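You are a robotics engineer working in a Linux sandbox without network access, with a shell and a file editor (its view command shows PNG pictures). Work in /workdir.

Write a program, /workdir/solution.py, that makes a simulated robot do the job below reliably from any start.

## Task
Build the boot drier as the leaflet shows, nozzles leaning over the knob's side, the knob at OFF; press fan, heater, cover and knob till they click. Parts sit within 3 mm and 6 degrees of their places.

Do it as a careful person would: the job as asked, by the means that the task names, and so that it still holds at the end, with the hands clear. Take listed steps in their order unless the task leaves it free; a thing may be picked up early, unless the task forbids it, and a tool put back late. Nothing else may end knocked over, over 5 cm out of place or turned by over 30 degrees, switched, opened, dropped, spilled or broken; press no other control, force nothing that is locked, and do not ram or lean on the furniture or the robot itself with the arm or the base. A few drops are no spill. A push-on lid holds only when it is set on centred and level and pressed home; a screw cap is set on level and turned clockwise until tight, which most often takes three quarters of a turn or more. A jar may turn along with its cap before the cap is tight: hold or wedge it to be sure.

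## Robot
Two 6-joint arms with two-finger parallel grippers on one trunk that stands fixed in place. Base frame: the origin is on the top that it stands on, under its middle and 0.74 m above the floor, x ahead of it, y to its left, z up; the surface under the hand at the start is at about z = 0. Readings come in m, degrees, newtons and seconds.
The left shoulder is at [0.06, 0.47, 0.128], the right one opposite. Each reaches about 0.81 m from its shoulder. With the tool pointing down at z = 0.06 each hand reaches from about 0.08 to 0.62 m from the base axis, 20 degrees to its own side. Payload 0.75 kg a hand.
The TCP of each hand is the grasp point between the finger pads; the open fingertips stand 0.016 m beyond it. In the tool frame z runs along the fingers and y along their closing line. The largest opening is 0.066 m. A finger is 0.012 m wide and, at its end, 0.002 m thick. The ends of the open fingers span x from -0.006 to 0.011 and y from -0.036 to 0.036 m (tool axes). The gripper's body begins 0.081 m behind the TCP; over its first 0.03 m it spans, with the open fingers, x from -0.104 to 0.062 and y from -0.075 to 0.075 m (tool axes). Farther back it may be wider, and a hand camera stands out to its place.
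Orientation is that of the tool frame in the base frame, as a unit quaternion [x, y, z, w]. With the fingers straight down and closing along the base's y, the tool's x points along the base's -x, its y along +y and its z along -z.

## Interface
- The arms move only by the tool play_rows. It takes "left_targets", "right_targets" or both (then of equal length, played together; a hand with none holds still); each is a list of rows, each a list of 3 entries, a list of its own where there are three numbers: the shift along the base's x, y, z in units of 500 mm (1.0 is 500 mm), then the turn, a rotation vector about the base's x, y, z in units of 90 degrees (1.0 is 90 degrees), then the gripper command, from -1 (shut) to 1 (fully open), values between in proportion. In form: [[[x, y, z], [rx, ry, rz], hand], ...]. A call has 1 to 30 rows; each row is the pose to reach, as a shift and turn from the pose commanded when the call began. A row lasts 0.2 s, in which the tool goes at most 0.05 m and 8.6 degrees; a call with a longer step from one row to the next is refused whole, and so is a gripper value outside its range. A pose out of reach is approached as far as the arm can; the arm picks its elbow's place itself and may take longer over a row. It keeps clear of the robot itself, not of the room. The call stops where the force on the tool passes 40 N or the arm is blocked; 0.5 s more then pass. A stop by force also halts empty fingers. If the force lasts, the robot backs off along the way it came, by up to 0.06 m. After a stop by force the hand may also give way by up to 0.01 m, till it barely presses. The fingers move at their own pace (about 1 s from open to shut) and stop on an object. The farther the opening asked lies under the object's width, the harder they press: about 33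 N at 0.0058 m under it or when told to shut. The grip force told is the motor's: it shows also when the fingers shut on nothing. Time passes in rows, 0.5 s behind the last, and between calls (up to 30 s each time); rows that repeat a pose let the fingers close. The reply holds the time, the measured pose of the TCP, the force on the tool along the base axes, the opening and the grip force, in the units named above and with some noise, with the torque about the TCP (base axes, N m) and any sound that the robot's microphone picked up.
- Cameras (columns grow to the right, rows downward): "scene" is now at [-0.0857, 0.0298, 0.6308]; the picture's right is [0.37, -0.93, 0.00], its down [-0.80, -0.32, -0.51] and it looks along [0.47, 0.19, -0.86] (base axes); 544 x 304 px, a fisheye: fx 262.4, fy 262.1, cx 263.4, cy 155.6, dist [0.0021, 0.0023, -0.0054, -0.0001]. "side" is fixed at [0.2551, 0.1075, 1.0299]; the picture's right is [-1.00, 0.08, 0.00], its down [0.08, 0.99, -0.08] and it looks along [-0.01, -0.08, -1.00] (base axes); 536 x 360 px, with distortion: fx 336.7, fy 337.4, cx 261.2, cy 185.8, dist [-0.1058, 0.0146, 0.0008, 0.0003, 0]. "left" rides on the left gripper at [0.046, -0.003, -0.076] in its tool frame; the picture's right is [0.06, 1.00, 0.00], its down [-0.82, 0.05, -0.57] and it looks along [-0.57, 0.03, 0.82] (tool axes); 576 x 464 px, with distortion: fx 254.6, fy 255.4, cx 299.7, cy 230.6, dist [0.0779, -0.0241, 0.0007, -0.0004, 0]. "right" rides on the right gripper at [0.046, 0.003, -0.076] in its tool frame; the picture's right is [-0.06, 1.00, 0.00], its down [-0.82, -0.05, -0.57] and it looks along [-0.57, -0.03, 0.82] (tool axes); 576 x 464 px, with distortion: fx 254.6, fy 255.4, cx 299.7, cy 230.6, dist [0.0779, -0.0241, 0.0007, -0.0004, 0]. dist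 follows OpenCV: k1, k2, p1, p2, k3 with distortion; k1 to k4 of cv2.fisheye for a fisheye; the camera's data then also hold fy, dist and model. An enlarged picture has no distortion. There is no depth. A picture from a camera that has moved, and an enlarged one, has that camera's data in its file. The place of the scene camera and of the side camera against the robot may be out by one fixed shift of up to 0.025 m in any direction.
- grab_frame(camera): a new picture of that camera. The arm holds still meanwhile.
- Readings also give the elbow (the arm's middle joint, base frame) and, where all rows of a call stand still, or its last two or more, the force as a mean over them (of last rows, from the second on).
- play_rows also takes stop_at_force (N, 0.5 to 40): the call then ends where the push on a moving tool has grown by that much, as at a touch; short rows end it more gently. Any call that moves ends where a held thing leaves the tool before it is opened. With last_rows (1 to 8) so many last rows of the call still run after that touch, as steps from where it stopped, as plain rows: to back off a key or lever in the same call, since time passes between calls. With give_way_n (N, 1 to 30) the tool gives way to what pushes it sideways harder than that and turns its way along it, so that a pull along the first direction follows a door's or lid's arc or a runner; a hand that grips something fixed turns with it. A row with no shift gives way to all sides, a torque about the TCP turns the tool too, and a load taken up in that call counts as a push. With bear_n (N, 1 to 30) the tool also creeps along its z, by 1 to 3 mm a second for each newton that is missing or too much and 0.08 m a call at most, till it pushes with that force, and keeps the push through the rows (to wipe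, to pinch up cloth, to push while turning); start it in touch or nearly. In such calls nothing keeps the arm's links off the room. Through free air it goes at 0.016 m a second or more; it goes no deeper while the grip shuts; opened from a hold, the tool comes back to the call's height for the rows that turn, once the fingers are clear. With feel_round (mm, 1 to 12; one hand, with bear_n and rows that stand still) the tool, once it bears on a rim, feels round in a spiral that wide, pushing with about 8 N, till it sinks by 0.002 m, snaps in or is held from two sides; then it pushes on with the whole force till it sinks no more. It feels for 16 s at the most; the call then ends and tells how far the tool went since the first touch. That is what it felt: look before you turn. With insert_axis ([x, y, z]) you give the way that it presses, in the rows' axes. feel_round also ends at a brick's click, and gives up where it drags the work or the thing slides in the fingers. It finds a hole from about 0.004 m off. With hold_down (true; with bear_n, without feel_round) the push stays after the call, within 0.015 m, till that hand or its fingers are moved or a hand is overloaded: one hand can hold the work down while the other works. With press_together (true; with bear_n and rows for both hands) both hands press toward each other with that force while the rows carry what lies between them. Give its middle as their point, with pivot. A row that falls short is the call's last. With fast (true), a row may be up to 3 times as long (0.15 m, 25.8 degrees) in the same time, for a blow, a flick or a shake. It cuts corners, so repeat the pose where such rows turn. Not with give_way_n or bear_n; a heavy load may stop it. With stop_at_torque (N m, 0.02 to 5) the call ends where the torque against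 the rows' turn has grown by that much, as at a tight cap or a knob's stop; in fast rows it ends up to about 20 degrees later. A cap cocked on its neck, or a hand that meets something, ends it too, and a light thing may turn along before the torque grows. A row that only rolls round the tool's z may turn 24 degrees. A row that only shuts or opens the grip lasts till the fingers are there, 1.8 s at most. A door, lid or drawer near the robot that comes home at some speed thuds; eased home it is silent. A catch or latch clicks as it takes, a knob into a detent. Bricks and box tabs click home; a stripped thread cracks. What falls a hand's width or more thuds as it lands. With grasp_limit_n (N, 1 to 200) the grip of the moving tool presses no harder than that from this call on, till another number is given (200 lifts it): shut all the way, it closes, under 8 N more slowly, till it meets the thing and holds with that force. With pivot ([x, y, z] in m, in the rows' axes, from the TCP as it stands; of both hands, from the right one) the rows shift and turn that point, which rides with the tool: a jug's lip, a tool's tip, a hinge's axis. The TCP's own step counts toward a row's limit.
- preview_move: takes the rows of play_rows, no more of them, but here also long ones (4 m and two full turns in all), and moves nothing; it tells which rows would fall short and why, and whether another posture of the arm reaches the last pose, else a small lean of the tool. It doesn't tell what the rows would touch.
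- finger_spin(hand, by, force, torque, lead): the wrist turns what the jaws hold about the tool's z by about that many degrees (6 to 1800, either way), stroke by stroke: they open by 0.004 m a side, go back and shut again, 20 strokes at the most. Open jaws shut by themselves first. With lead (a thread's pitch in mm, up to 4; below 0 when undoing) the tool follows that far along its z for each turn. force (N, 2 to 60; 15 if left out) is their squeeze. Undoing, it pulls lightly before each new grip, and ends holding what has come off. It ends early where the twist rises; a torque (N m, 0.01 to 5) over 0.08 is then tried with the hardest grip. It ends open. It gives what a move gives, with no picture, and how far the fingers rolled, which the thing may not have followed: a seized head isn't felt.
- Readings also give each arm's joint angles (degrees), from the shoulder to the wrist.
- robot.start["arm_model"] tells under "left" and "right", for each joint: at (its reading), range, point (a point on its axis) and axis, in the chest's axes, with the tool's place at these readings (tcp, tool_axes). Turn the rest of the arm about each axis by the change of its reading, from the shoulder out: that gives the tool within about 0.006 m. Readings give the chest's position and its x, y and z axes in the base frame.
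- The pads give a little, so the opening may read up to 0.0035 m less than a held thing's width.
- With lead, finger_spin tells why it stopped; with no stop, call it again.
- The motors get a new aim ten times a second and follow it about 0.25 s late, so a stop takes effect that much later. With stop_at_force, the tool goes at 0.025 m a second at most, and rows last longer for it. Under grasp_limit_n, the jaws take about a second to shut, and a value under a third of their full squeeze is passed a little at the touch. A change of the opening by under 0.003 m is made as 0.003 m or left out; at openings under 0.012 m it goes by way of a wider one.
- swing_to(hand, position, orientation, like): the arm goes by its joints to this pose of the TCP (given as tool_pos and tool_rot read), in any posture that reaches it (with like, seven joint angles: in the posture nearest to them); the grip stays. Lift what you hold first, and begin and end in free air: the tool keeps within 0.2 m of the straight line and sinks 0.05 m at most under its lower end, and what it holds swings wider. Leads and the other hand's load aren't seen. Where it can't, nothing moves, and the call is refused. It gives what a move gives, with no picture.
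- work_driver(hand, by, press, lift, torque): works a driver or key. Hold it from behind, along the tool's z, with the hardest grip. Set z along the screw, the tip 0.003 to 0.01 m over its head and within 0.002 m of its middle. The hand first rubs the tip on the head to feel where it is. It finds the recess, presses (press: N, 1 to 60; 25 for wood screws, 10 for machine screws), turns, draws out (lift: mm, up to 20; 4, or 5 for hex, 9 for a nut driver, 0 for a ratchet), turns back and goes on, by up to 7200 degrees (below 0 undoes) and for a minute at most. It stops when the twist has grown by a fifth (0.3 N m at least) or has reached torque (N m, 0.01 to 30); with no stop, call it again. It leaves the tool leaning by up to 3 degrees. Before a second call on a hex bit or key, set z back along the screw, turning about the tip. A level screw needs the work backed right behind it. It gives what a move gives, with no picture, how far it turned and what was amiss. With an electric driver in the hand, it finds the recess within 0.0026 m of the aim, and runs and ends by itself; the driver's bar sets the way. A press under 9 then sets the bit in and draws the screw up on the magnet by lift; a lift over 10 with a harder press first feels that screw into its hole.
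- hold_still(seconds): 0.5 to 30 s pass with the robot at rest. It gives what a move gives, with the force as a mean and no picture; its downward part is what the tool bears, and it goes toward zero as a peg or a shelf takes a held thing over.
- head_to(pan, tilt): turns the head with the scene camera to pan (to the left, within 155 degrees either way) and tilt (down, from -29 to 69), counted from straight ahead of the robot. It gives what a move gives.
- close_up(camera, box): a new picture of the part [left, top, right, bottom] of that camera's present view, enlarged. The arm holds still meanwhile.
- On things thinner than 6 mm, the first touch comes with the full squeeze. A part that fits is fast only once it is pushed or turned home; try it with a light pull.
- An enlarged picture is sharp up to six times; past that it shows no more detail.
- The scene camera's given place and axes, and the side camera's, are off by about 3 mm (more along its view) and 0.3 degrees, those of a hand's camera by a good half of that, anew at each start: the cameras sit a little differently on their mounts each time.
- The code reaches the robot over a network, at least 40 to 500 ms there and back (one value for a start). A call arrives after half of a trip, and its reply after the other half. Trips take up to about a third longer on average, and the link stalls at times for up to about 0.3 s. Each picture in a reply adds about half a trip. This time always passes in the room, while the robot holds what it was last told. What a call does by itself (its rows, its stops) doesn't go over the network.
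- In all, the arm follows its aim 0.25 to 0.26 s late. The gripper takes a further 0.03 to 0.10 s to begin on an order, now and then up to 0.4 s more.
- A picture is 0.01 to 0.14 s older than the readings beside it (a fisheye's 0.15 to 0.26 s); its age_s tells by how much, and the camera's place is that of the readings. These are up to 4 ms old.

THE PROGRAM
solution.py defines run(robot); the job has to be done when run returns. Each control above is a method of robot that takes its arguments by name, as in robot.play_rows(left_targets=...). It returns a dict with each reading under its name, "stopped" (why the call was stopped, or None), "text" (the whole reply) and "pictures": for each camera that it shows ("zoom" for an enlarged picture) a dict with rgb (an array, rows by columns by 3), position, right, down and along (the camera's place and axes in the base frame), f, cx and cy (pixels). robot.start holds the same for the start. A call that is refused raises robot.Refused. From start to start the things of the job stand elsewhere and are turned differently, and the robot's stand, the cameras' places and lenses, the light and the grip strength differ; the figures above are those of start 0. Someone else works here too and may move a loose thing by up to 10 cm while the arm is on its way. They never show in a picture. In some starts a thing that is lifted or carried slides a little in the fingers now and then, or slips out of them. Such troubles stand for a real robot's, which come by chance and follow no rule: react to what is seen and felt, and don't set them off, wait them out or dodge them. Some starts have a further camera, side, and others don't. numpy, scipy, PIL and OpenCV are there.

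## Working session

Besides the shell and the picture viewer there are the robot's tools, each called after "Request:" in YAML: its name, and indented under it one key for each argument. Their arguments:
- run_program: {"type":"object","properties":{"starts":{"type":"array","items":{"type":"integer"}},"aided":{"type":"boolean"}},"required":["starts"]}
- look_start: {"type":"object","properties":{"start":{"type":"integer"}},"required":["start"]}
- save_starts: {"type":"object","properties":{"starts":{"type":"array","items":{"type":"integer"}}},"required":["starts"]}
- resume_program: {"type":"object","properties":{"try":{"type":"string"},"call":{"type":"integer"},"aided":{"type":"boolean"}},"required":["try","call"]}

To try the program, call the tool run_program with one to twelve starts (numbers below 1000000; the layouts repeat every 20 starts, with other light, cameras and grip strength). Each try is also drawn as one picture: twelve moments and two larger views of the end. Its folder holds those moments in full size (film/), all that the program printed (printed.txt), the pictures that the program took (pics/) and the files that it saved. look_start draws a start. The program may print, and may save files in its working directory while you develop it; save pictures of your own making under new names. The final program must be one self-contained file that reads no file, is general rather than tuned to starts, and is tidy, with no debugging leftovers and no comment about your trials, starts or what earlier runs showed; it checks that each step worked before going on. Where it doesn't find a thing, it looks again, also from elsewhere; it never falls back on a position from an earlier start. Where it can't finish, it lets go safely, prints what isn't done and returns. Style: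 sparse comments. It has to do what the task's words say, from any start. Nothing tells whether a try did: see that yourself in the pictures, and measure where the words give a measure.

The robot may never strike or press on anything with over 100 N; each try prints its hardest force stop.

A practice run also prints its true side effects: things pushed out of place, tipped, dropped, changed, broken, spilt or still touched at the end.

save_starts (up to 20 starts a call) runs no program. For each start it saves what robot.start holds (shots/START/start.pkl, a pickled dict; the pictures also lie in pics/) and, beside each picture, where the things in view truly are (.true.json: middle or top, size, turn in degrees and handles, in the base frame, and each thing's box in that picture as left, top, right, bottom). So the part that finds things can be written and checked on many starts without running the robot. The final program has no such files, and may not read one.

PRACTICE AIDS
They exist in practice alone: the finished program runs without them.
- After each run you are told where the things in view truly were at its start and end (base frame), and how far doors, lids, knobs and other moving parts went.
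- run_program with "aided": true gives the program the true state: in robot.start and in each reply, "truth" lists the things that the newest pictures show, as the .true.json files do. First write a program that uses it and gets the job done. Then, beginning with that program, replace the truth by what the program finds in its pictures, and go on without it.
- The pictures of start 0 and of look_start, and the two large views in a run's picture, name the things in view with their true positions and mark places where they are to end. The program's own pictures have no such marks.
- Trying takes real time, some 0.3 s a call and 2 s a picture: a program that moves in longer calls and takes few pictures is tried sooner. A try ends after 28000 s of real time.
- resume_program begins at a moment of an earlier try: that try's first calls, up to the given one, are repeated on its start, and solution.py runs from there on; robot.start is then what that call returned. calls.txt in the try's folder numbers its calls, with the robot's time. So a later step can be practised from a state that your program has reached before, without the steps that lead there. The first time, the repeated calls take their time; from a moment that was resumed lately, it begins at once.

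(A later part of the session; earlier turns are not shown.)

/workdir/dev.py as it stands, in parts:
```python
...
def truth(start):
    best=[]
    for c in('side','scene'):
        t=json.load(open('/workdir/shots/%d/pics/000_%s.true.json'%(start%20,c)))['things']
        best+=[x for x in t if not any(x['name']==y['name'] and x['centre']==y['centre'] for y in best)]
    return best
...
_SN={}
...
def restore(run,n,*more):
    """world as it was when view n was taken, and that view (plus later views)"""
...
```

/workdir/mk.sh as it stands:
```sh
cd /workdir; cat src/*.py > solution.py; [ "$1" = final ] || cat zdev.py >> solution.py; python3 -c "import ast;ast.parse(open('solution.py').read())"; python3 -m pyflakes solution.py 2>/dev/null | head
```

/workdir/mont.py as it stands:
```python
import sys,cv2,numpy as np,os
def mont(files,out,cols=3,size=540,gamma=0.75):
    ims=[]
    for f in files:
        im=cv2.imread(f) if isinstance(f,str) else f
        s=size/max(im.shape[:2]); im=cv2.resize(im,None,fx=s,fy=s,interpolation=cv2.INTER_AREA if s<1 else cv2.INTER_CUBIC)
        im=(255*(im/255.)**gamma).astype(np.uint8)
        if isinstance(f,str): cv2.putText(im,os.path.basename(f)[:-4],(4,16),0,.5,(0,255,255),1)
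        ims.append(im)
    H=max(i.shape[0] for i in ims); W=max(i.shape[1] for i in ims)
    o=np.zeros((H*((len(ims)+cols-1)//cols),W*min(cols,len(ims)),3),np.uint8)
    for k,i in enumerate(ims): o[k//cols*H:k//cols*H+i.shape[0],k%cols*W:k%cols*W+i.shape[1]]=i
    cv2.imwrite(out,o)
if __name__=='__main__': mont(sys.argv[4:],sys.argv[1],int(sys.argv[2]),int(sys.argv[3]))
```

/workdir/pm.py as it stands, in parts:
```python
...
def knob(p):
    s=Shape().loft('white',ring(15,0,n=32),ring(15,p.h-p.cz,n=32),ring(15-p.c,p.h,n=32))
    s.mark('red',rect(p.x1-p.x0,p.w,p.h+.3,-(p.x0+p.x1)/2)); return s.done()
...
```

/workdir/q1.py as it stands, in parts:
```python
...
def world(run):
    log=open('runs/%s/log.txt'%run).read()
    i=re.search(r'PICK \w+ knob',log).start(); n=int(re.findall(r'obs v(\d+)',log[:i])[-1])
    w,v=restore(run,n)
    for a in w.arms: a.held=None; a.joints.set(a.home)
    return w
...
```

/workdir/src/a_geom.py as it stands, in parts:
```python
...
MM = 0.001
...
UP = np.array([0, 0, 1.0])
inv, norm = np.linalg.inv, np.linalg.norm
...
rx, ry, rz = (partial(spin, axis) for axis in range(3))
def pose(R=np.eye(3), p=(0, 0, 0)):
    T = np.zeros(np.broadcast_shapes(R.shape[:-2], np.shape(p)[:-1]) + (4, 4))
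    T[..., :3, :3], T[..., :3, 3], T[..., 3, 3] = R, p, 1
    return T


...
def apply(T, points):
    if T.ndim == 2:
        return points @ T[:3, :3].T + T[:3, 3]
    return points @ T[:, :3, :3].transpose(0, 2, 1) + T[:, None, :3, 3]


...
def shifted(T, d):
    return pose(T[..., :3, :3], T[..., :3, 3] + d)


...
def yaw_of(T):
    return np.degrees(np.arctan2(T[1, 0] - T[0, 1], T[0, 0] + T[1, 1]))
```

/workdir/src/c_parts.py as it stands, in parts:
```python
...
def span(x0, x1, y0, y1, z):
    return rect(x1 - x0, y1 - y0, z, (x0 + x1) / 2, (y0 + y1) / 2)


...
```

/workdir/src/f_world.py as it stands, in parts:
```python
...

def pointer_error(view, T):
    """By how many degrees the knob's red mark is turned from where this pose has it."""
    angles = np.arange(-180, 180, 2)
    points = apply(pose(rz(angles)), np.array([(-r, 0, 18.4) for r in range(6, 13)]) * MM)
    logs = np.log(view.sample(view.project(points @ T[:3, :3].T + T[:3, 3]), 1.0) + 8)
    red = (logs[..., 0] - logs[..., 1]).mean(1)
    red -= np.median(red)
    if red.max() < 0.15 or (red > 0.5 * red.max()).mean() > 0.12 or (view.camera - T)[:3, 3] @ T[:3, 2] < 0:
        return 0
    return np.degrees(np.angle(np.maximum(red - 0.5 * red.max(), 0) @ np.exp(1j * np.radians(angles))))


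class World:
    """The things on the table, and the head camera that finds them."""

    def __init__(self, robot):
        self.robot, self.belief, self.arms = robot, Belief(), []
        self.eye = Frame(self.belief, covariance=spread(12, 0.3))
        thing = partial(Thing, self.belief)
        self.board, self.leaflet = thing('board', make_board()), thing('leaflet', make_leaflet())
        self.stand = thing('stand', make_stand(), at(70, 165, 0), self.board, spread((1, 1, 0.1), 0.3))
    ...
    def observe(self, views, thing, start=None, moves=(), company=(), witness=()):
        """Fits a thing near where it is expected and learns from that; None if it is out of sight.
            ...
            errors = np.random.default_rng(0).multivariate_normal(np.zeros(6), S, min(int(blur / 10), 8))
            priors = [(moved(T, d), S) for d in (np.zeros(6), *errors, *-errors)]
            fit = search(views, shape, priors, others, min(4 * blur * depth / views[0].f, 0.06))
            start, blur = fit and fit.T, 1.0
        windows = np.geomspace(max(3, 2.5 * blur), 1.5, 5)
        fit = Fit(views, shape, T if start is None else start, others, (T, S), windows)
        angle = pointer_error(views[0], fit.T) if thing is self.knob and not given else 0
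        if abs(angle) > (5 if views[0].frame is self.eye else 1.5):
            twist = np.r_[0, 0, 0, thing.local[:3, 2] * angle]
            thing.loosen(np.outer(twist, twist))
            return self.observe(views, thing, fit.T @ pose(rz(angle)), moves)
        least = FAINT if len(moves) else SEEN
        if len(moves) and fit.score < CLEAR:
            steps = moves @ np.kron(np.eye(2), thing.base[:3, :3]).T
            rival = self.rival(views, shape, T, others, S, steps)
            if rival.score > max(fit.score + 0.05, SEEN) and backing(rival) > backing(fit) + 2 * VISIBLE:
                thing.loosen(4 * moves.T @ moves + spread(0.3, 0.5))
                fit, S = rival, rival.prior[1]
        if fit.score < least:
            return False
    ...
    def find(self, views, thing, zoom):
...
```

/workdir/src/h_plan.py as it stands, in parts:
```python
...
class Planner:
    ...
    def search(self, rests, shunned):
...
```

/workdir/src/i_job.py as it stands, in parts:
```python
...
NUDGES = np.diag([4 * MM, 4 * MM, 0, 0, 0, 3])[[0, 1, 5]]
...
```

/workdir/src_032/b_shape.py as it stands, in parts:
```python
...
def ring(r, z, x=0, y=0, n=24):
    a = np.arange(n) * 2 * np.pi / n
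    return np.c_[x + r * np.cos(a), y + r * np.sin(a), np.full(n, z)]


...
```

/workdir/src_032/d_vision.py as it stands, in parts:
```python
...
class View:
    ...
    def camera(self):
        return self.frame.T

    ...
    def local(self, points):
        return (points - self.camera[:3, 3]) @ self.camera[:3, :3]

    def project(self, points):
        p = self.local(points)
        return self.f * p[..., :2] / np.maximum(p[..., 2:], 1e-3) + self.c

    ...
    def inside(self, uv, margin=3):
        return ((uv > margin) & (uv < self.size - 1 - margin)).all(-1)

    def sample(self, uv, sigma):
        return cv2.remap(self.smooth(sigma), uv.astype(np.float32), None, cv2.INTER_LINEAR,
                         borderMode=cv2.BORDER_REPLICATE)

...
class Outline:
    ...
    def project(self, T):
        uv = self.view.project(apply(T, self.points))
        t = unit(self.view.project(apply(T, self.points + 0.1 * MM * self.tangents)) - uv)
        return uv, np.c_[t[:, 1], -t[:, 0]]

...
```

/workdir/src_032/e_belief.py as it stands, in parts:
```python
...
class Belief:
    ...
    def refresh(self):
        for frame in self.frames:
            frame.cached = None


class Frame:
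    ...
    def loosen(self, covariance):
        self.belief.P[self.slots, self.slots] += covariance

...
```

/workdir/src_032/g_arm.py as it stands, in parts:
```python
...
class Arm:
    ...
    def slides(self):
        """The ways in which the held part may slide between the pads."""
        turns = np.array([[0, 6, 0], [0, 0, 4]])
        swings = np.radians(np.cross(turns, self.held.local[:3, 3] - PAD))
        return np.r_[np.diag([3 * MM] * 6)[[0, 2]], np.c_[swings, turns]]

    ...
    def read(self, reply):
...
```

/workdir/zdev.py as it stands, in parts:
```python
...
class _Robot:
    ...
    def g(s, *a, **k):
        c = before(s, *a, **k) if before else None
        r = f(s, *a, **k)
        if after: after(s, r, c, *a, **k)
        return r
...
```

Request:
run_program:
  starts: [5,17,3,11]
  aided: true

```text
start 5: the program ran to its end; ended at 282 s after 164 calls; force stops 0; side effects: none; picture: runs/036_start5/film.png
truly, at the start (base frame, m): drier case middle [0.27, -0.026, 0.034], turned -15.0 degrees; air filter middle [0.36, 0.14, 0.024], turned -90.0 degrees; air tube middle [0.399, -0.327, 0.061], turned -18.0 degrees; toe nozzle middle [0.387, 0.212, 0.04], turned -3.0 degrees; air tube middle [0.287, -0.321, 0.061], turned -18.0 degrees; toe nozzle middle [0.182, -0.323, 0.04], turned 105.0 degrees; fan wheel middle [0.208, 0.178, 0.021], turned 19.0 degrees; heater block middle [0.205, 0.255, 0.015], turned -165.0 degrees; drier cover middle [0.29, -0.215, 0.022], turned 0.0 degrees; timer knob middle [0.293, 0.219, 0.015], turned 162.0 degrees; drier kit board middle [0.29, -0.025, 0.008], turned -90.0 degrees; drier leaflet middle [0.557, 0.065, 0.133], turned -95.0 degrees
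truly, at the end (base frame, m): drier case middle [0.27, -0.025, 0.034], turned -15.0 degrees; air filter middle [0.36, 0.14, 0.024], turned -90.0 degrees; air tube middle [0.399, -0.327, 0.061], turned -18.0 degrees; toe nozzle middle [0.388, 0.212, 0.04], turned -3.0 degrees; air tube middle [0.287, -0.321, 0.061], turned -18.0 degrees; toe nozzle middle [0.182, -0.323, 0.04], turned 105.0 degrees; fan wheel middle [0.208, 0.178, 0.021], turned 19.0 degrees; heater block middle [0.205, 0.256, 0.015], turned -164.0 degrees; drier cover middle [0.29, -0.215, 0.022], turned 0.0 degrees; timer knob middle [0.316, -0.085, 0.049], turned -9.0 degrees
Trouble: dev: no plan
laid at tilt 1
The boot drier is built.
kno calls 164 pics 77 sim 277 real 347

start 17: the program ran to its end; ended at 603 s after 287 calls; force stops 0; side effects: none; picture: runs/036_start17/film.png
truly, at the start (base frame, m): drier case middle [0.311, 0.101, 0.034], turned -168.0 degrees; air filter middle [0.41, 0.24, 0.024], turned -90.0 degrees; air tube middle [0.43, -0.23, 0.061], turned -90.0 degrees; toe nozzle middle [0.376, 0.368, 0.04], turned -29.0 degrees; air tube middle [0.33, -0.199, 0.061], turned 136.0 degrees; toe nozzle middle [0.26, -0.23, 0.04], turned -90.0 degrees; fan wheel middle [0.207, 0.27, 0.021], turned -59.0 degrees; heater block middle [0.453, 0.303, 0.015], turned -10.0 degrees; drier cover middle [0.341, -0.072, 0.022], turned 171.0 degrees; timer knob middle [0.303, 0.33, 0.015], turned 172.0 degrees; drier kit board middle [0.34, 0.075, 0.008], turned -90.0 degrees; drier leaflet middle [0.612, 0.107, 0.133], turned -94.0 degrees
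truly, at the end (base frame, m): drier case middle [0.311, 0.101, 0.034], turned -168.0 degrees; air filter middle [0.41, 0.24, 0.024], turned -90.0 degrees; air tube middle [0.43, -0.23, 0.061], turned -90.0 degrees; toe nozzle middle [0.376, 0.368, 0.04], turned -29.0 degrees; air tube middle [0.33, -0.199, 0.061], turned 136.0 degrees; toe nozzle middle [0.26, -0.23, 0.04], turned -90.0 degrees; fan wheel middle [0.207, 0.27, 0.021], turned -59.0 degrees; heater block middle [0.453, 0.303, 0.015], turned -11.0 degrees; drier cover middle [0.341, -0.072, 0.022], turned 171.0 degrees; timer knob middle [0.243, 0.132, 0.049], turned -169.0 degrees
laid at tilt 179
The boot drier is built.
kno calls 287 pics 100 sim 590 real 601

start 3: the program ran to its end; ended at 627 s after 287 calls; force stops 0; side effects: none; picture: runs/036_start3/film.png
truly, at the start (base frame, m): drier case middle [0.313, 0.077, 0.034], turned -178.0 degrees; air filter middle [0.41, 0.19, 0.024], turned -90.0 degrees; air tube middle [0.274, -0.281, 0.061], turned 111.0 degrees; toe nozzle middle [0.413, 0.329, 0.04], turned 95.0 degrees; air tube middle [0.45, -0.27, 0.061], turned 120.0 degrees; toe nozzle middle [0.19, -0.274, 0.038], turned 157.0 degrees; fan wheel middle [0.248, 0.221, 0.021], turned 116.0 degrees; heater block middle [0.41, 0.25, 0.023], turned -90.0 degrees; drier cover middle [0.34, -0.165, 0.022], turned 0.0 degrees; timer knob middle [0.325, 0.286, 0.015], turned 118.0 degrees; drier kit board middle [0.34, 0.025, 0.008], turned -90.0 degrees; drier leaflet middle [0.6, 0.073, 0.133], turned -90.0 degrees
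truly, at the end (base frame, m): drier case middle [0.313, 0.077, 0.034], turned -178.0 degrees; air filter middle [0.41, 0.19, 0.024], turned -90.0 degrees; air tube middle [0.274, -0.281, 0.061], turned 111.0 degrees; toe nozzle middle [0.413, 0.329, 0.04], turned 95.0 degrees; air tube middle [0.45, -0.27, 0.061], turned 119.0 degrees; toe nozzle middle [0.19, -0.274, 0.038], turned 157.0 degrees; fan wheel middle [0.248, 0.221, 0.021], turned 116.0 degrees; heater block middle [0.41, 0.25, 0.023], turned -90.0 degrees; drier cover middle [0.34, -0.165, 0.022], turned 0.0 degrees; timer knob middle [0.252, 0.121, 0.049], turned -179.0 degrees
laid at tilt 179
The boot drier is built.
kno calls 287 pics 94 sim 613 real 578

start 11: the program ran to its end; ended at 464 s after 286 calls; force stops 0; side effects: none; picture: runs/036_start11/film.png
truly, at the start (base frame, m): drier case middle [0.22, 0.038, 0.034], turned -59.0 degrees; air filter middle [0.41, 0.19, 0.024], turned -90.0 degrees; air tube middle [0.43, -0.28, 0.061], turned -90.0 degrees; toe nozzle middle [0.394, 0.317, 0.04], turned -123.0 degrees; air tube middle [0.365, -0.242, 0.061], turned 11.0 degrees; toe nozzle middle [0.26, -0.28, 0.04], turned -90.0 degrees; fan wheel middle [0.201, 0.245, 0.02], turned -38.0 degrees; heater block middle [0.395, 0.253, 0.015], turned -179.0 degrees; drier cover middle [0.34, -0.165, 0.022], turned 0.0 degrees; timer knob middle [0.294, 0.285, 0.015], turned 17.0 degrees; drier kit board middle [0.34, 0.025, 0.008], turned -90.0 degrees; drier leaflet middle [0.609, -0.058, 0.133], turned -92.0 degrees
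truly, at the end (base frame, m): drier case middle [0.22, 0.038, 0.034], turned -59.0 degrees; air filter middle [0.41, 0.19, 0.024], turned -90.0 degrees; air tube middle [0.43, -0.28, 0.061], turned -90.0 degrees; toe nozzle middle [0.395, 0.317, 0.04], turned -123.0 degrees; air tube middle [0.365, -0.242, 0.061], turned 11.0 degrees; toe nozzle middle [0.26, -0.28, 0.04], turned -90.0 degrees; fan wheel middle [0.201, 0.245, 0.02], turned -38.0 degrees; heater block middle [0.395, 0.253, 0.015], turned -179.0 degrees; drier cover middle [0.34, -0.165, 0.022], turned 0.0 degrees; timer knob middle [0.211, -0.037, 0.049], turned -59.0 degrees
laid at tilt 180
The boot drier is built.
kno calls 286 pics 101 sim 460 real 499
```

```bash
cd /workdir && awk '/LAID/{p=1} p' runs/036_start5/log.txt | grep -vE "obs.*(tube|nozzle|filter|fan|heater|fingers|cover|stand)" | awk '/INSERT/{p=1} p' | cut -c1-175 | head -80
```

```text
104 209 INSERT knob lean 21
106 218   swing l 2 [-63.1  41.4  55.   -9.9  62.4  31.8] err [ 0.  -0.1  0.2  0.1  0.1  0.3]
109 219    obs v55 case True 0.54 717 [-0.1 -0.1  0.  -0.   0.   0.1] 
109 219    obs v54 board+ True 0.59 588 [ 1.8 -1.4  1.  -0.  -0.   0. ] 
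109 219    obs v54 knob True 0.26 61 [-0.   0.  -0.1  0.2 -0.1 -7.3] 
109 219    obs v54 knob True 0.26 61 [-0.   0.  -0.1  0.2 -0.1 -7.3] 
109 219    obs v55 knob True 0.59 25 [-1.6  0.5 -0.1  0.9 -0.3  0.7] 
109 219    obs v55 case True 0.55 711 [-0. -0.  0. -0.  0.  0.] 
109 219    obs v54 case True 0.58 295 [-0.6  0.1 -0.4  0.2  0.1 -0. ] 
109 219  sight [-2.6  1.7 29.3  1.2 -0.  -6.8]
109 219 INSERT knob lean 22
110 224   swing l 1 [-63.4  40.6  57.1  -8.3  59.   24.9] err [ 0.1  0.3  0.2 -0.  -0.5  0.5]
113 225    obs v57 case True 0.59 752 [ 0. -0. -0. -0.  0.  0.] 
113 225    obs v56 board+ True 0.57 553 [ 0.  -0.2  0.1  0.1 -0.1 -0.1] 
113 225    obs v56 knob True 0.32 76 [-0.1 -0.2 -0.6  0.7  0.2  0.6] 
113 225    obs v57 case True 0.58 735 [ 0. -0.  0. -0.  0.  0.] 
113 225    obs v56 case True 0.60 254 [-0.1 -0.2  0.1  0.1  0.  -0. ] 
113 225  sight [ 1.6  0.8 27.   0.6  0.2  0.4]
114 228   glide l [-1.7 -0.1 -7.2 -0.6 -0.1 -0.4] err [-0.  -1.3  0.  -0.   0.   0.1] F [ 3.2 -6.1  0.2] 
117 229    obs v58 knob True 0.34 78 [-0.   0.2 -0.1  0.4  0.   0.2] 
117 229    obs v59 case True 0.56 684 [-0.  0.  0. -0.  0.  0.] 
117 229    obs v58 case True 0.62 291 [ 0.1 -0.2  0.1  0.  -0.1 -0. ] 
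117 229  sight [ 0.2 -1.  19.7  0.3  0.2  0.3]
118 232   glide l [ 0.   1.2 -5.9 -0.4 -0.1 -0.3] err [-0.2 -0.5 -0.3  0.1 -0.2 -0.1] F [ 2.6 -5.1  0.5] 
121 233    obs v60 knob True 0.37 91 [-0.  -0.2 -0.4  0.5  0.1  0.5] 
121 233    obs v61 case True 0.57 672 [-0.   0.   0.1 -0.   0.   0. ] 
121 233    obs v60 case True 0.64 341 [ 0.2 -0.1 -0.2  0.  -0.   0. ] 
121 233  sight [-0.2 -0.3 13.5  0.5  0.1  0.4]
121 233  bear 11
122 236   glide l [ 0.3  0.4 -2.5 -0.5  0.  -0.4] err [-0.2 -0.6  1.7 -0.1 -0.2  0.2] F [ 4.2 -8.5 -0.1] push 0
123 237   glide l [ 0.  -0.  -1.   0.1  0.2 -0.2] err [-0.8  2.  -3.   0.7  0.1  0.2] F [-2.3  4.5  0.4] push 4
124 238   glide l [ 1.1 -1.5 -2.5 -0.7 -0.1 -0.2] err [-0.5  0.6  0.   0.1  0.1 -0. ] F [ 0.8 -0.5  1.2] push 0
125 239   glide l [ 0.  -0.  -2.5 -0.1 -0.1  0. ] err [-0.1 -0.1 -0.7 -0.   0.1  0.2] F [ 1.5 -2.4  0.9] push 0
126 240   glide l [ 0.  -0.  -2.5  0.  -0.1 -0.2] err [ 0.4 -0.5  1.6 -0.2 -0.1  0.2] F [ 2.1 -2.1  5.2] push 0
127 242   glide l [ 0.  -0.  -1.   0.2  0.1 -0.2] err [-0.4  0.4  1.   0.2  0.1 -0.1] F [-2.   2.3  3.5] push 6
128 243   glide l [ 0.  -0.  -1.  -0.2 -0.1  0.1] err [ 0.   0.1  1.  -0.  -0.1 -0.1] F [ 3.8 -8.4  5.9] push 9
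129 244   glide l [ 0.  -0.  -1.   0.   0.1  0.1] err [-0.6  0.   0.7  0.  -0.3 -0.2] F [-0.4  0.1  9.9] push 13
130 245   glide l [ 0.  -0.  -1.  -0.   0.3  0.2] err [-0.   0.   0.9  0.  -0.3 -0.2] F [ 1.3 -4.7 12.7] push 15
134 248    obs v63 case True 0.56 650 [-0.1  0.1  0.1 -0.  -0.   0. ] 
134 248    obs v62 board+ True 0.51 544 [-0.1  0.   0.1  0.2  0.  -0. ] 
134 248    obs v62 knob True 0.54 146 [ 0.1 -0.3 -0.6  0.6  0.   1.5] 
134 248    obs v62 knob True 0.54 146 [ 0.1 -0.3 -0.6  0.6  0.   1.5] 
134 248    obs v63 case True 0.57 648 [-0.   0.   0.1 -0.   0.   0. ] 
134 248    obs v62 case True 0.63 311 [-0.1 -0.1  0.   0.   0.   0. ] 
134 248  sight [-0.4  0.7  2.1  0.7 -0.4  1.4]
134 248  bear 19.008000000000003
135 251   glide l [ 0.5 -0.6 -2.5  0.   0.6  0.1] err [-0.5  0.5  2.3 -0.3 -0.1  0. ] F [-2.9  6.   1.5] push 0
136 252   glide l [ 0.  -0.  -1.   0.3  0.1 -0. ] err [-0.1  0.1  0.8 -0.1  0.  -0. ] F [-1.7  2.8  3.9] push 4
137 254   glide l [ 0.  -0.  -1.   0.1 -0.   0. ] err [-0.2 -0.1  0.9  0.1 -0.2 -0.2] F [-0.1 -0.6  7. ] push 8
138 255   glide l [ 0.  -0.  -1.  -0.1  0.2  0.2] err [ 0.1 -0.1  0.7 -0.1  0.1  0.4] F [ 0.  -0.9 12.3] push 11
139 256   glide l [ 0.  -0.  -1.   0.1 -0.1 -0.4] err [-0.1  0.   0.9 -0.  -0.4 -0. ] F [ 0.1 -1.1 13.8] push 15
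140 257   glide l [ 0.  -0.  -1.   0.   0.4  0. ] err [-0.1 -0.   1.  -0.  -0.4 -0.2] F [ 2.  -3.9 14.4] push 18
141 258 TEXT play_rows [] None snap
141 258   glide l [ 0.  -0.  -1.   0.   0.4  0.2] err [ 0.3 -0.3  0.2 -0.  -0.4 -0.2] F [  4.1 -11.6  15. ] push 22
143 262   grip 39 -> 39.5 [-2.8  2.4 -1.3]
144 265   glide l [ 0.  0. 31.  0.  0.  0.] err [ 0.1  0.1  1.5  0.  -0.  -0. ] F [ 1.5 -3.7  1.1] 
147 266    obs v65 case+ True 0.55 755 [-0.2  0.2  0.  -0.   0.   0. ] 
147 266    obs v64 board+ True 0.59 770 [ 0.2 -0.   0.2 -0.1 -0.1  0. ] 
147 266    obs v65 case True 0.56 693 [-0.1  0.2  0.1 -0.   0.   0. ] 
147 266    obs v64 case True 0.61 231 [ 0.  -0.1  0.2  0.   0.1  0.1] 
147 266  sight 
147 266    obs v64 knob True 0.70 198 [-0.1 -0.6 -0.5  1.   0.4  3.4] 
147 266    obs v64 knob True 0.70 198 [-0.1 -0.6 -0.5  1.   0.4  3.4] 
147 266    obs v65 knob True 0.57 56 [-1.   0.5  1.5  0.   0.4  0.3] 
147 266 SEATED knob snap True done True [-0.2 -0.   0.1  0.7  1.   3.7]
149 275   swing l 1 [ -0.4 -36.7 112.1   0.2 104.6  -0.6] err [-0.4 -0.2  0.1  0.2  0.1 -0.6]
155 277    obs v68 case+ True 0.55 677 [ 0.   0.2  0.2  0.1 -0.  -0.1] 
164 277    obs v77 knob True 0.73 174 [ 6.5 -1.2 -9.7 -0.1  0.1  0.5] 
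164 277 SURVEY []
164 277 END knob [-0.1 -0.   0.1  0.6  1.   4.2]
```

```bash
cd /workdir && awk '/LAID/{p=1} p' runs/036_start5/log.txt | awk '/INSERT/{exit} 1' | grep -E "obs.*knob|PICK|in hand|TRUE" | cut -c1-130 | tail -n 14; cat > q3.py <<'E'
exec(open('dev.py').read())
run=sys.argv[1]; ims=[]
for n in map(int,sys.argv[2:]):
    w,v=restore(run,n); T=w.knob.T; c=v.project(apply(T,np.array([[0,0,.012]])))[0]; h=80; s=2.0
    M=np.array([[s,0,-s*(c[0]-h)],[0,s,-s*(c[1]-h)]]); im=cv2.warpAffine(v.rgb[:,:,::-1],M,(int(2*h*s),)*2,flags=cv2.INTER_CUBIC)
    for p in v.project(apply(T,np.r_[ring(13.5,18,n=24),span(-13.7,-1.7,-1.4,1.4,18.4)]*MM)): cv2.circle(im,tuple(np.round((M@np.r_[p,1])*8).astype(int).tolist()),8,(0,255,0),-1,cv2.LINE_AA,3)
    cv2.putText(im,'%d %.1f'%(n,pointer_error(v,T)),(4,16),0,.5,(0,255,255)); ims.append(im)
ims+=[ims[0]*0]*(-len(ims)%4); cv2.imwrite('v/k.png',np.vstack([np.hstack(ims[i:i+4]) for i in range(0,len(ims),4)]))
E
python3 q3.py 036_start5 51 52 54 56 58 60 62 64
```

```text
87 174    TRUE pick {'centre': [0.358, 0.176, 0.015], 'yaw': 159.0, 'tilt': 0}
87 174 PICK left knob 30 lean 19 [352.4 178.9  15.1] tilt 1
91 193    obs v49 knob True 0.71 185 [-0.4  0.3 -0.8 -0.8 -0.  -0.5] 
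94 197    obs v50 knob True 0.71 185 [ 0.1  0.3 -0.5 -0.2 -0.1 -0.2] 
97 200    obs v51 knob True 0.66 176 [ 0.1  0.4 -0.2  0.1 -0.2 -0.3] 
104 209    obs v52 knob True 0.40 129 [-0.2 -1.4  0.9 -1.   0.1 -0.2] 
104 209  in hand [ 0.8  0.1 -0.4  0.1  1.   0.1]
```

View /workdir/v/k.png

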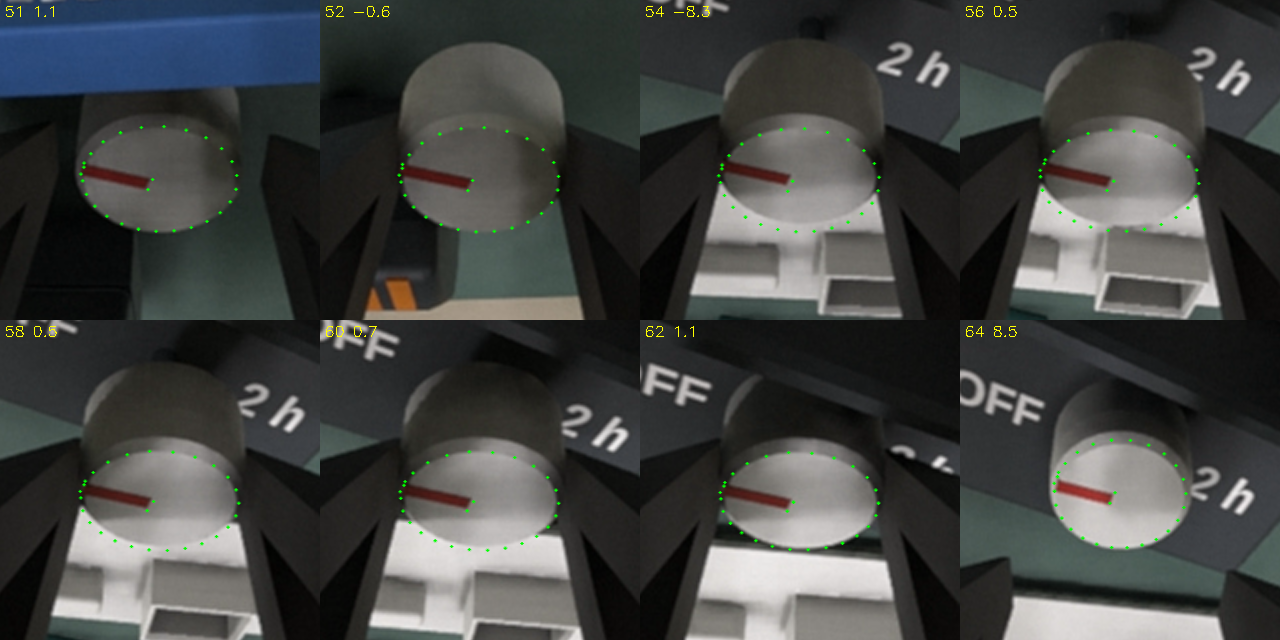

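```bash
cd /workdir && cat > q4.py <<'E'
exec(open('dev.py').read())
import re
def new(view, T):
    line = np.arange(-15, 15.1, 0.25)
    grid = np.stack(np.meshgrid(line, line, 18.4), -1).reshape(-1, 3)
    grid = grid[norm(grid[:, :2], axis=1) < 15]
    logs = np.log(view.sample(view.project(apply(T, grid * MM))[None], 1.0)[0] + 8)
    red = logs[:, 0] - logs[:, 1]
    red -= np.median(red)
    weights = np.maximum(red - 0.5 * red.max(), 0)
    if red.max() < 0.15 or (weights > 0).mean() > 0.1 or (view.camera - T)[:3, 3] @ T[:3, 2] < 0:
        return 0
    (narrow, long), axes = np.linalg.eigh(np.cov(grid[:, :2].T, aweights=weights, bias=True))
    x, y = -axes[:, 1] * np.sign(weights @ grid[:, :2] @ axes[:, 1])
    return np.degrees(np.arctan2(y, x)) if long > 6 * narrow and long > 6 else 0
wrap=lambda a:(a+180)%360-180
rng=np.random.default_rng(0); R={}
for run in sys.argv[1:]:
    log=open('runs/%s/log.txt'%run).read(); m=re.search(r'PICK \w+ knob',log)
    if not m: continue
    i=m.start(); j=log.index('in hand',i); ty=next(t['yaw'] for t in truth(int(run.split('start')[1])) if 'knob' in t['name'])
    pre=sorted({int(x) for x in re.findall(r'obs v(\d+) knob True',log[:log.index('grip 0',i)])})
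    post=sorted({int(x) for x in re.findall(r'obs v(\d+) knob True',log[j:])})
    row=[]
    for n in pre[-6:]:
        w,v=restore(run,n)
        if not w.observe([v],w.knob,moves=NUDGES): continue
        T=w.knob.T; head=v.frame is w.eye
        for tag,P in (('fit',T),('off',shifted(T,np.r_[rng.normal(size=2)*0.8*MM,0]))):
            for name,f in (('old',pointer_error),('new',new)):
                e=f(v,P); R.setdefault((('head' if head else 'hand'),tag,name),[]).append(wrap(yaw_of(P)+e-ty) if e else np.nan)
    for n in post:
        w,v=restore(run,n)
        if v.frame is not w.eye: row.append('%.0f/%.0f'%(pointer_error(v,w.knob.T),new(v,w.knob.T)))
    print(run,*row[-12:],flush=True); _SN.clear()
for k,e in sorted(R.items()):
    e=np.array(e); g=e[np.isfinite(e)]; print(k,len(g),'of',len(e),'median|e| %.1f p90 %.1f max %.1f mean %.1f'%(np.median(abs(g)),np.percentile(abs(g),90),abs(g).max(),g.mean()))
E
export OMP_NUM_THREADS=1 OPENBLAS_NUM_THREADS=1; timeout 560 python3 q4.py $(cd runs; ls -d 025_* 026_*) 2>&1 | tail -n 40
```

```text
025_start105 -0/0 -3/-0 -7/0 -1/-0 -2/0 1/-0 0/-0 0/0 1/0 1/0 2/2
025_start106 0/0 1/-0 1/-1 0/-1 4/-0
025_start107 -0/-0 0/-0 -0/0 1/-0 3/-1
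025_start108 -2/-4 11/-0 36/-1 4/-1 3/-1 2/-1 0/-1 -0/0 0/0 0/0 0/0 1/0
025_start109 0/-1 0/-1 0/-1 0/-1 0/-1 1/-1
025_start110 -7/-5 -4/-5 -4/-5 -3/-5 -3/-5 -5/-5
025_start53 0/0 0/0 0/0 0/0 1/0 1/0 1/-2 0/0
025_start54 0/-0 0/0 0/0 0/0 0/0 0/0 -2/0
025_start55 -0/0 -2/-1 4/-0 3/-1 3/-0 0/-1 0/-1 0/-0 -0/-0 -0/-1 -0/-1 1/-1
025_start73 0/1 0/1 0/1 1/1 1/1 4/1 0/0
025_start74 0/-2 -0/-1 -0/-1 -0/-1 -0/-0 -5/-1
025_start75 0/2 4/2 -3/0 4/-0 4/-0 -0/-1 1/-2 -0/-2 -1/-2 -1/-1 -2/-2
026_start111 0/-0 0/-1 0/-1 0/-1 0/-1 0/-1 -7/-0
026_start112 1/-1 -0/-1 1/0 -1/-0 3/-0 1/-0 -0/-1 1/-1 0/-1 0/-1 0/-1 -0/-1
026_start116 0/-1 0/-1 0/-1 0/-1 -3/-2
026_start117 0/0 -0/1 -0/0 0/1 2/0
026_start118 -0/-0 0/-0 0/-1 0/-1 -1/-1 -1/-1 3/-1
026_start119 0/-0 -1/-0 -7/-1 -3/-1 -1/-1 -0/-1 0/-1 -0/-1 -0/-1 0/-1 -0/-1 -3/-1
026_start120 26/-2 1/2 5/1 -0/2 2/1 0/1 -2/-1 1/1 -1/-1 -0/-1 1/-0
026_start121 -1/0 0/-0 -1/0 3/-0 2/-0 -1/-0 1/1 1/1 1/1 1/1 2/1
026_start122 0/-1 0/-1 -0/-1 -0/-1 -1/-2
026_start123 0/-1 -0/-0 -0/-1 -0/-0 2/-1
026_start124 0/0 3/0 -10/-0 -0/-0 2/-0 -0/-0 0/-1 0/-1 -0/-1 0/-1 -0/-0 -2/-1
026_start130 -1/-2 -0/-2 -0/-2 -0/-2 -1/-2 3/-3 0/0
('hand', 'fit', 'new') 110 of 131 median|e| 0.6 p90 2.5 max 175.7 mean 2.8
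('hand', 'fit', 'old') 111 of 131 median|e| 0.8 p90 2.5 max 48.9 mean 0.3
('hand', 'off', 'new') 110 of 131 median|e| 0.6 p90 2.6 max 175.7 mean 1.2
('hand', 'off', 'old') 111 of 131 median|e| 3.1 p90 7.4 max 14.2 mean 0.1
('head', 'fit', 'new') 8 of 8 median|e| 0.7 p90 2.4 max 2.4 mean -1.0
('head', 'fit', 'old') 8 of 8 median|e| 1.4 p90 4.2 max 4.2 mean -1.6
('head', 'off', 'new') 8 of 8 median|e| 0.7 p90 2.4 max 2.4 mean -0.9
('head', 'off', 'old') 8 of 8 median|e| 4.4 p90 8.1 max 11.5 mean -2.8
```

```bash
cd /workdir && sed -n '/^class Frame/,/^class Thing/p' src/e_belief.py | head -60; cat > q5.py <<'E'
exec(open('q4.py').read().split("rng=np.random")[0])
ims=[]
for run in sys.argv[1:]:
    log=open('runs/%s/log.txt'%run).read(); m=re.search(r'PICK \w+ knob',log)
    if not m: continue
    i=m.start(); ty=next(t['yaw'] for t in truth(int(run.split('start')[1])) if 'knob' in t['name'])
    for n in sorted({int(x) for x in re.findall(r'obs v(\d+) knob True',log[:log.index('grip 0',i)])})[-6:]:
        w,v=restore(run,n)
        if not w.observe([v],w.knob,moves=NUDGES): continue
        T=w.knob.T; e=new(v,T); o=pointer_error(v,T); d=wrap(yaw_of(T)+e-ty)
        if e and abs(d)>4:
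            dist=norm((v.camera-T)[:3,3]); print(run,n,'new %.0f old %.0f prior %.0f dist %.0f'%(d,wrap(yaw_of(T)+o-ty),wrap(yaw_of(T)-ty),dist*1e3))
            c=v.project(apply(T,np.array([[0,0,.012]])))[0]; h=0.03*v.f/dist; s=100/h
            M=np.array([[s,0,-s*(c[0]-h)],[0,s,-s*(c[1]-h)]]); im=cv2.warpAffine(v.rgb[:,:,::-1],M,(200,200),flags=cv2.INTER_CUBIC)
            for p in v.project(apply(T,np.r_[ring(13.5,18,n=24),span(-13.7,-1.7,-1.4,1.4,18.4)]*MM)): cv2.circle(im,tuple(np.round((M@np.r_[p,1])*8).astype(int).tolist()),8,(0,255,0),-1,cv2.LINE_AA,3)
            cv2.putText(im,'%s %d'%(run[9:],n),(4,16),0,.5,(0,255,255)); ims.append(im)
    _SN.clear()
ims+=[ims[0]*0]*(-len(ims)%6); cv2.imwrite('v/k.png',np.vstack([np.hstack(ims[i:i+6]) for i in range(0,len(ims),6)]))
E
export OMP_NUM_THREADS=1 OPENBLAS_NUM_THREADS=1; timeout 560 python3 q5.py $(cd runs; ls -d 025_* 026_*) 2>&1 | tail -n 20
```

```text
class Frame:
    """A pose within a parent frame, uncertain by a shift and a turn in the parent's axes."""

    def __init__(self, belief, local=EYE, parent=None, covariance=0):
        self.belief, self.slots = belief, belief.add(self)
        self.reset(local, parent, covariance)

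    @property
    def base(self):
        return self.parent.T if self.parent else EYE

    @property
    def T(self):
        if self.cached is None:
            self.cached = self.base @ self.local
        return self.cached

    def reset(self, local, parent, covariance):
        self.local, self.parent = local, parent
        self.belief.P[self.slots] = self.belief.P[:, self.slots] = 0
        self.loosen(covariance)
        self.belief.refresh()

    def loosen(self, covariance):
        self.belief.P[self.slots, self.slots] += covariance

    def fade(self, share, covariance):
        """Keeps a share of the error that was learnt; the rest is drawn anew from the covariance."""
        self.local = moved(EYE, share * delta(EYE, self.local))
        self.belief.P[self.slots] *= share
        self.belief.P[:, self.slots] *= share
        self.loosen((1 - share ** 2) * covariance)

    def correct(self, d):
        self.local = moved(self.local, d)

    def jacobian(self, point):
        J = self.parent.jacobian(point) if self.parent else np.zeros((6, len(self.belief.P)))
        R, own = self.base[:3, :3], J[:, self.slots]
        own[:3, :3] = own[3:, 3:] = R
        own[:3, 3:] = np.radians(np.cross(R.T, point - self.T[:3, 3]).T)
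        return J

    def attach(self, parent):
        """Moves to another parent without changing the pose or what is known about it."""
        T, F = self.T, np.eye(len(self.belief.P))
        J = self.jacobian(T[:3, 3]) - (parent.jacobian(T[:3, 3]) if parent else 0)
        self.parent = parent
        self.local = inv(self.base) @ T
        F[self.slots] = np.kron(np.eye(2), self.base[:3, :3].T) @ J
        self.belief.P = F @ self.belief.P @ F.T


class Thing(Frame):
025_start108 174 new -18 old -6 prior 1 dist 207
026_start111 64 new 30 old -0 prior -0 dist 279
026_start112 211 new -14 old -7 prior -4 dist 282
026_start116 77 new 15 old 4 prior -1 dist 494
026_start116 79 new 12 old 1 prior -1 dist 443
026_start117 61 new 146 old -0 prior -0 dist 173
026_start118 99 new -9 old -2 prior -1 dist 425
026_start123 36 new 176 old 49 prior 45 dist 175
```

View /workdir/v/k.png

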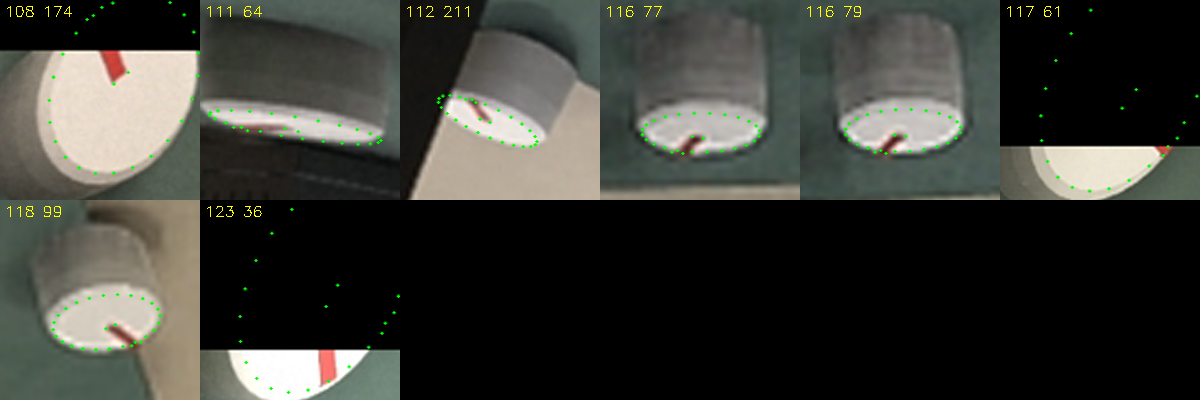

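```bash
cd /workdir && python3 - <<'E'
p='src/f_world.py'; s=open(p).read()
i=s.index('def pointer_error'); j=s.index('class World')
s=s[:i]+'''def pointer_error(view, T):
    """By how many degrees the line of the knob's red mark is turned from where this pose has it, if it shows well."""
    line = np.arange(-15, 15.1, 0.25)
    grid = np.stack(np.meshgrid(line, line, 18.4), -1).reshape(-1, 3)
    grid = grid[norm(grid[:, :2], axis=1) < 15]
    uv, sight = view.project(apply(T, grid * MM)), view.camera[:3, 3] - apply(T, UP * 18 * MM)
    if not view.inside(uv).all() or 27 * MM * view.f * (sight @ T[:3, 2]) / (sight @ sight) < 14:
        return 0
    logs = np.log(view.sample(uv[None], 1.0)[0] + 8)
    red = logs[:, 0] - logs[:, 1]
    red -= np.median(red)
    weights = np.maximum(red - 0.5 * red.max(), 0)
    if red.max() < 0.15 or (weights > 0).mean() > 0.1:
        return 0
    (across, along), axes = np.linalg.eigh(np.cov(grid[:, :2].T, aweights=weights, bias=True))
    x, y = -axes[:, 1] * np.sign(weights @ grid[:, :2] @ axes[:, 1])
    return np.degrees(np.arctan2(y, x)) if along > 6 * max(across, 1) else 0


'''+s[j:]
a='''            twist = np.r_[0, 0, 0, thing.local[:3, 2] * angle]
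            thing.loosen(np.outer(twist, twist))
            return self.observe(views, thing, fit.T @ pose(rz(angle)), moves)
'''
b='''            start = fit.T @ pose(rz(angle))
            thing.local = thing.local @ pose(rz(yaw_of(inv(T) @ start)))
            self.belief.refresh()
            return self.observe(views, thing, start, moves)
'''
assert a in s; s=s.replace(a,b); open(p,'w').write(s)
E
cat > q6.py <<'E'
exec(open('dev.py').read())
import re
wrap=lambda a:(a+180)%360-180
E_=[]
for run in sys.argv[1:]:
    log=open('runs/%s/log.txt'%run).read(); m=re.search(r'PICK \w+ knob',log)
    if not m: continue
    if run<'03':
        ty=next(t['yaw'] for t in truth(int(run.split('start')[1])) if 'knob' in t['name'])
        for n in sorted({int(x) for x in re.findall(r'obs v(\d+) knob True',log[:log.index('grip 0',m.start())])})[-6:]:
            w,v=restore(run,n)
            if w.observe([v],w.knob,moves=NUDGES) and pointer_error(v,w.knob.T): E_.append(wrap(yaw_of(w.knob.T)-ty))
    j=log.rindex('in hand'); k=log.find('SEATED knob',j); carry=None; row=[]
    for n in sorted({int(x) for x in re.findall(r'obs v(\d+) knob',log[j:k])}):
        w,v=restore(run,n); arm=next((a for a in w.arms if a.held),None); was=w.knob.local
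        if arm is None:
            if v.frame is not w.eye: w.observe([v],w.knob); row.append('seated %.1f'%yaw_of(w.knob.local))
            continue
        if carry is not None: w.knob.local=carry; w.belief.refresh()
        ok=w.observe([v],w.knob,moves=arm.slides()); carry=w.knob.local
        if v.frame is not w.eye: row.append('%.0f'%yaw_of(inv(was)@carry)+'' *0+('' if ok else '!'))
    print(run,*row[-12:],flush=True); _SN.clear()
g=np.abs(E_); print(len(g),'median %.1f p90 %.1f max %.1f'%(np.median(g),np.percentile(g,90),g.max()))
E
export OMP_NUM_THREADS=1 OPENBLAS_NUM_THREADS=1; timeout 570 python3 q6.py $(cd runs; ls -d 036_* 031_* 025_start1* 026_*) 2>&1 | tail -n 40
```

```text
025_start105 -0 0 0 0 seated 0.8
025_start106 0 0 0 -0 seated 0.1
025_start107 -0 0 -0 -0 seated -0.1
025_start108 0 0 0 0 0 seated -0.2
025_start109 0 0 -0 0 -0 seated -0.8
025_start110 -5 -5 -4 -4 -4 seated -5.4
026_start111 0 0 0 0 0 -0 seated -0.6
026_start112 0 0 0 -0 seated 0.1
026_start116 0 0 -1 -1 seated -0.7
026_start117 0 0 0 0 seated 0.2
026_start118 0 0 0 -0 -0 -0 seated -0.4
026_start119 0 -0 0 0 -0 seated -0.9
026_start120 0 3 -0 -0 seated -0.3
026_start121 0 0 0 0 seated 0.4
026_start122 -1 -1 -1 -1 seated -0.5
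026_start123 -0 -0 -0 -0 seated 0.1
026_start124 0 -0 -0 -0 -0 seated -0.4
026_start130 -2 -1 -1 -1 -1 seated -1.5
031_start0 -0 0 0 1 seated -0.4
031_start13 -0 -0 -0 -0 seated -0.1
031_start17 0 -0 -0 -0 0 seated 0.9
031_start5 0 0 0 seated -0.8
036_start11 -0 -0 -0 -0 0 0 seated -0.3
036_start17 -1 -1 -1 -1 -1 seated -0.5
036_start3 1 0 0 0 seated 0.2
036_start5 -1 5 6 5 4 seated 4.9
79 median 0.8 p90 2.3 max 4.2
```

```bash
cd /workdir && bash mk.sh final && python3 lint.py solution.py; grep -cE "DEV ONLY|open\(|truth|pickle" solution.py; cp solution.py final_037.py; rm -rf src_037; cp -r src src_037; diff final_032.py solution.py | grep -c '^[<>]'
```

```text
unused top ['run']
unused methods []
attrs never read []
long [] lines 1963
0
69
```

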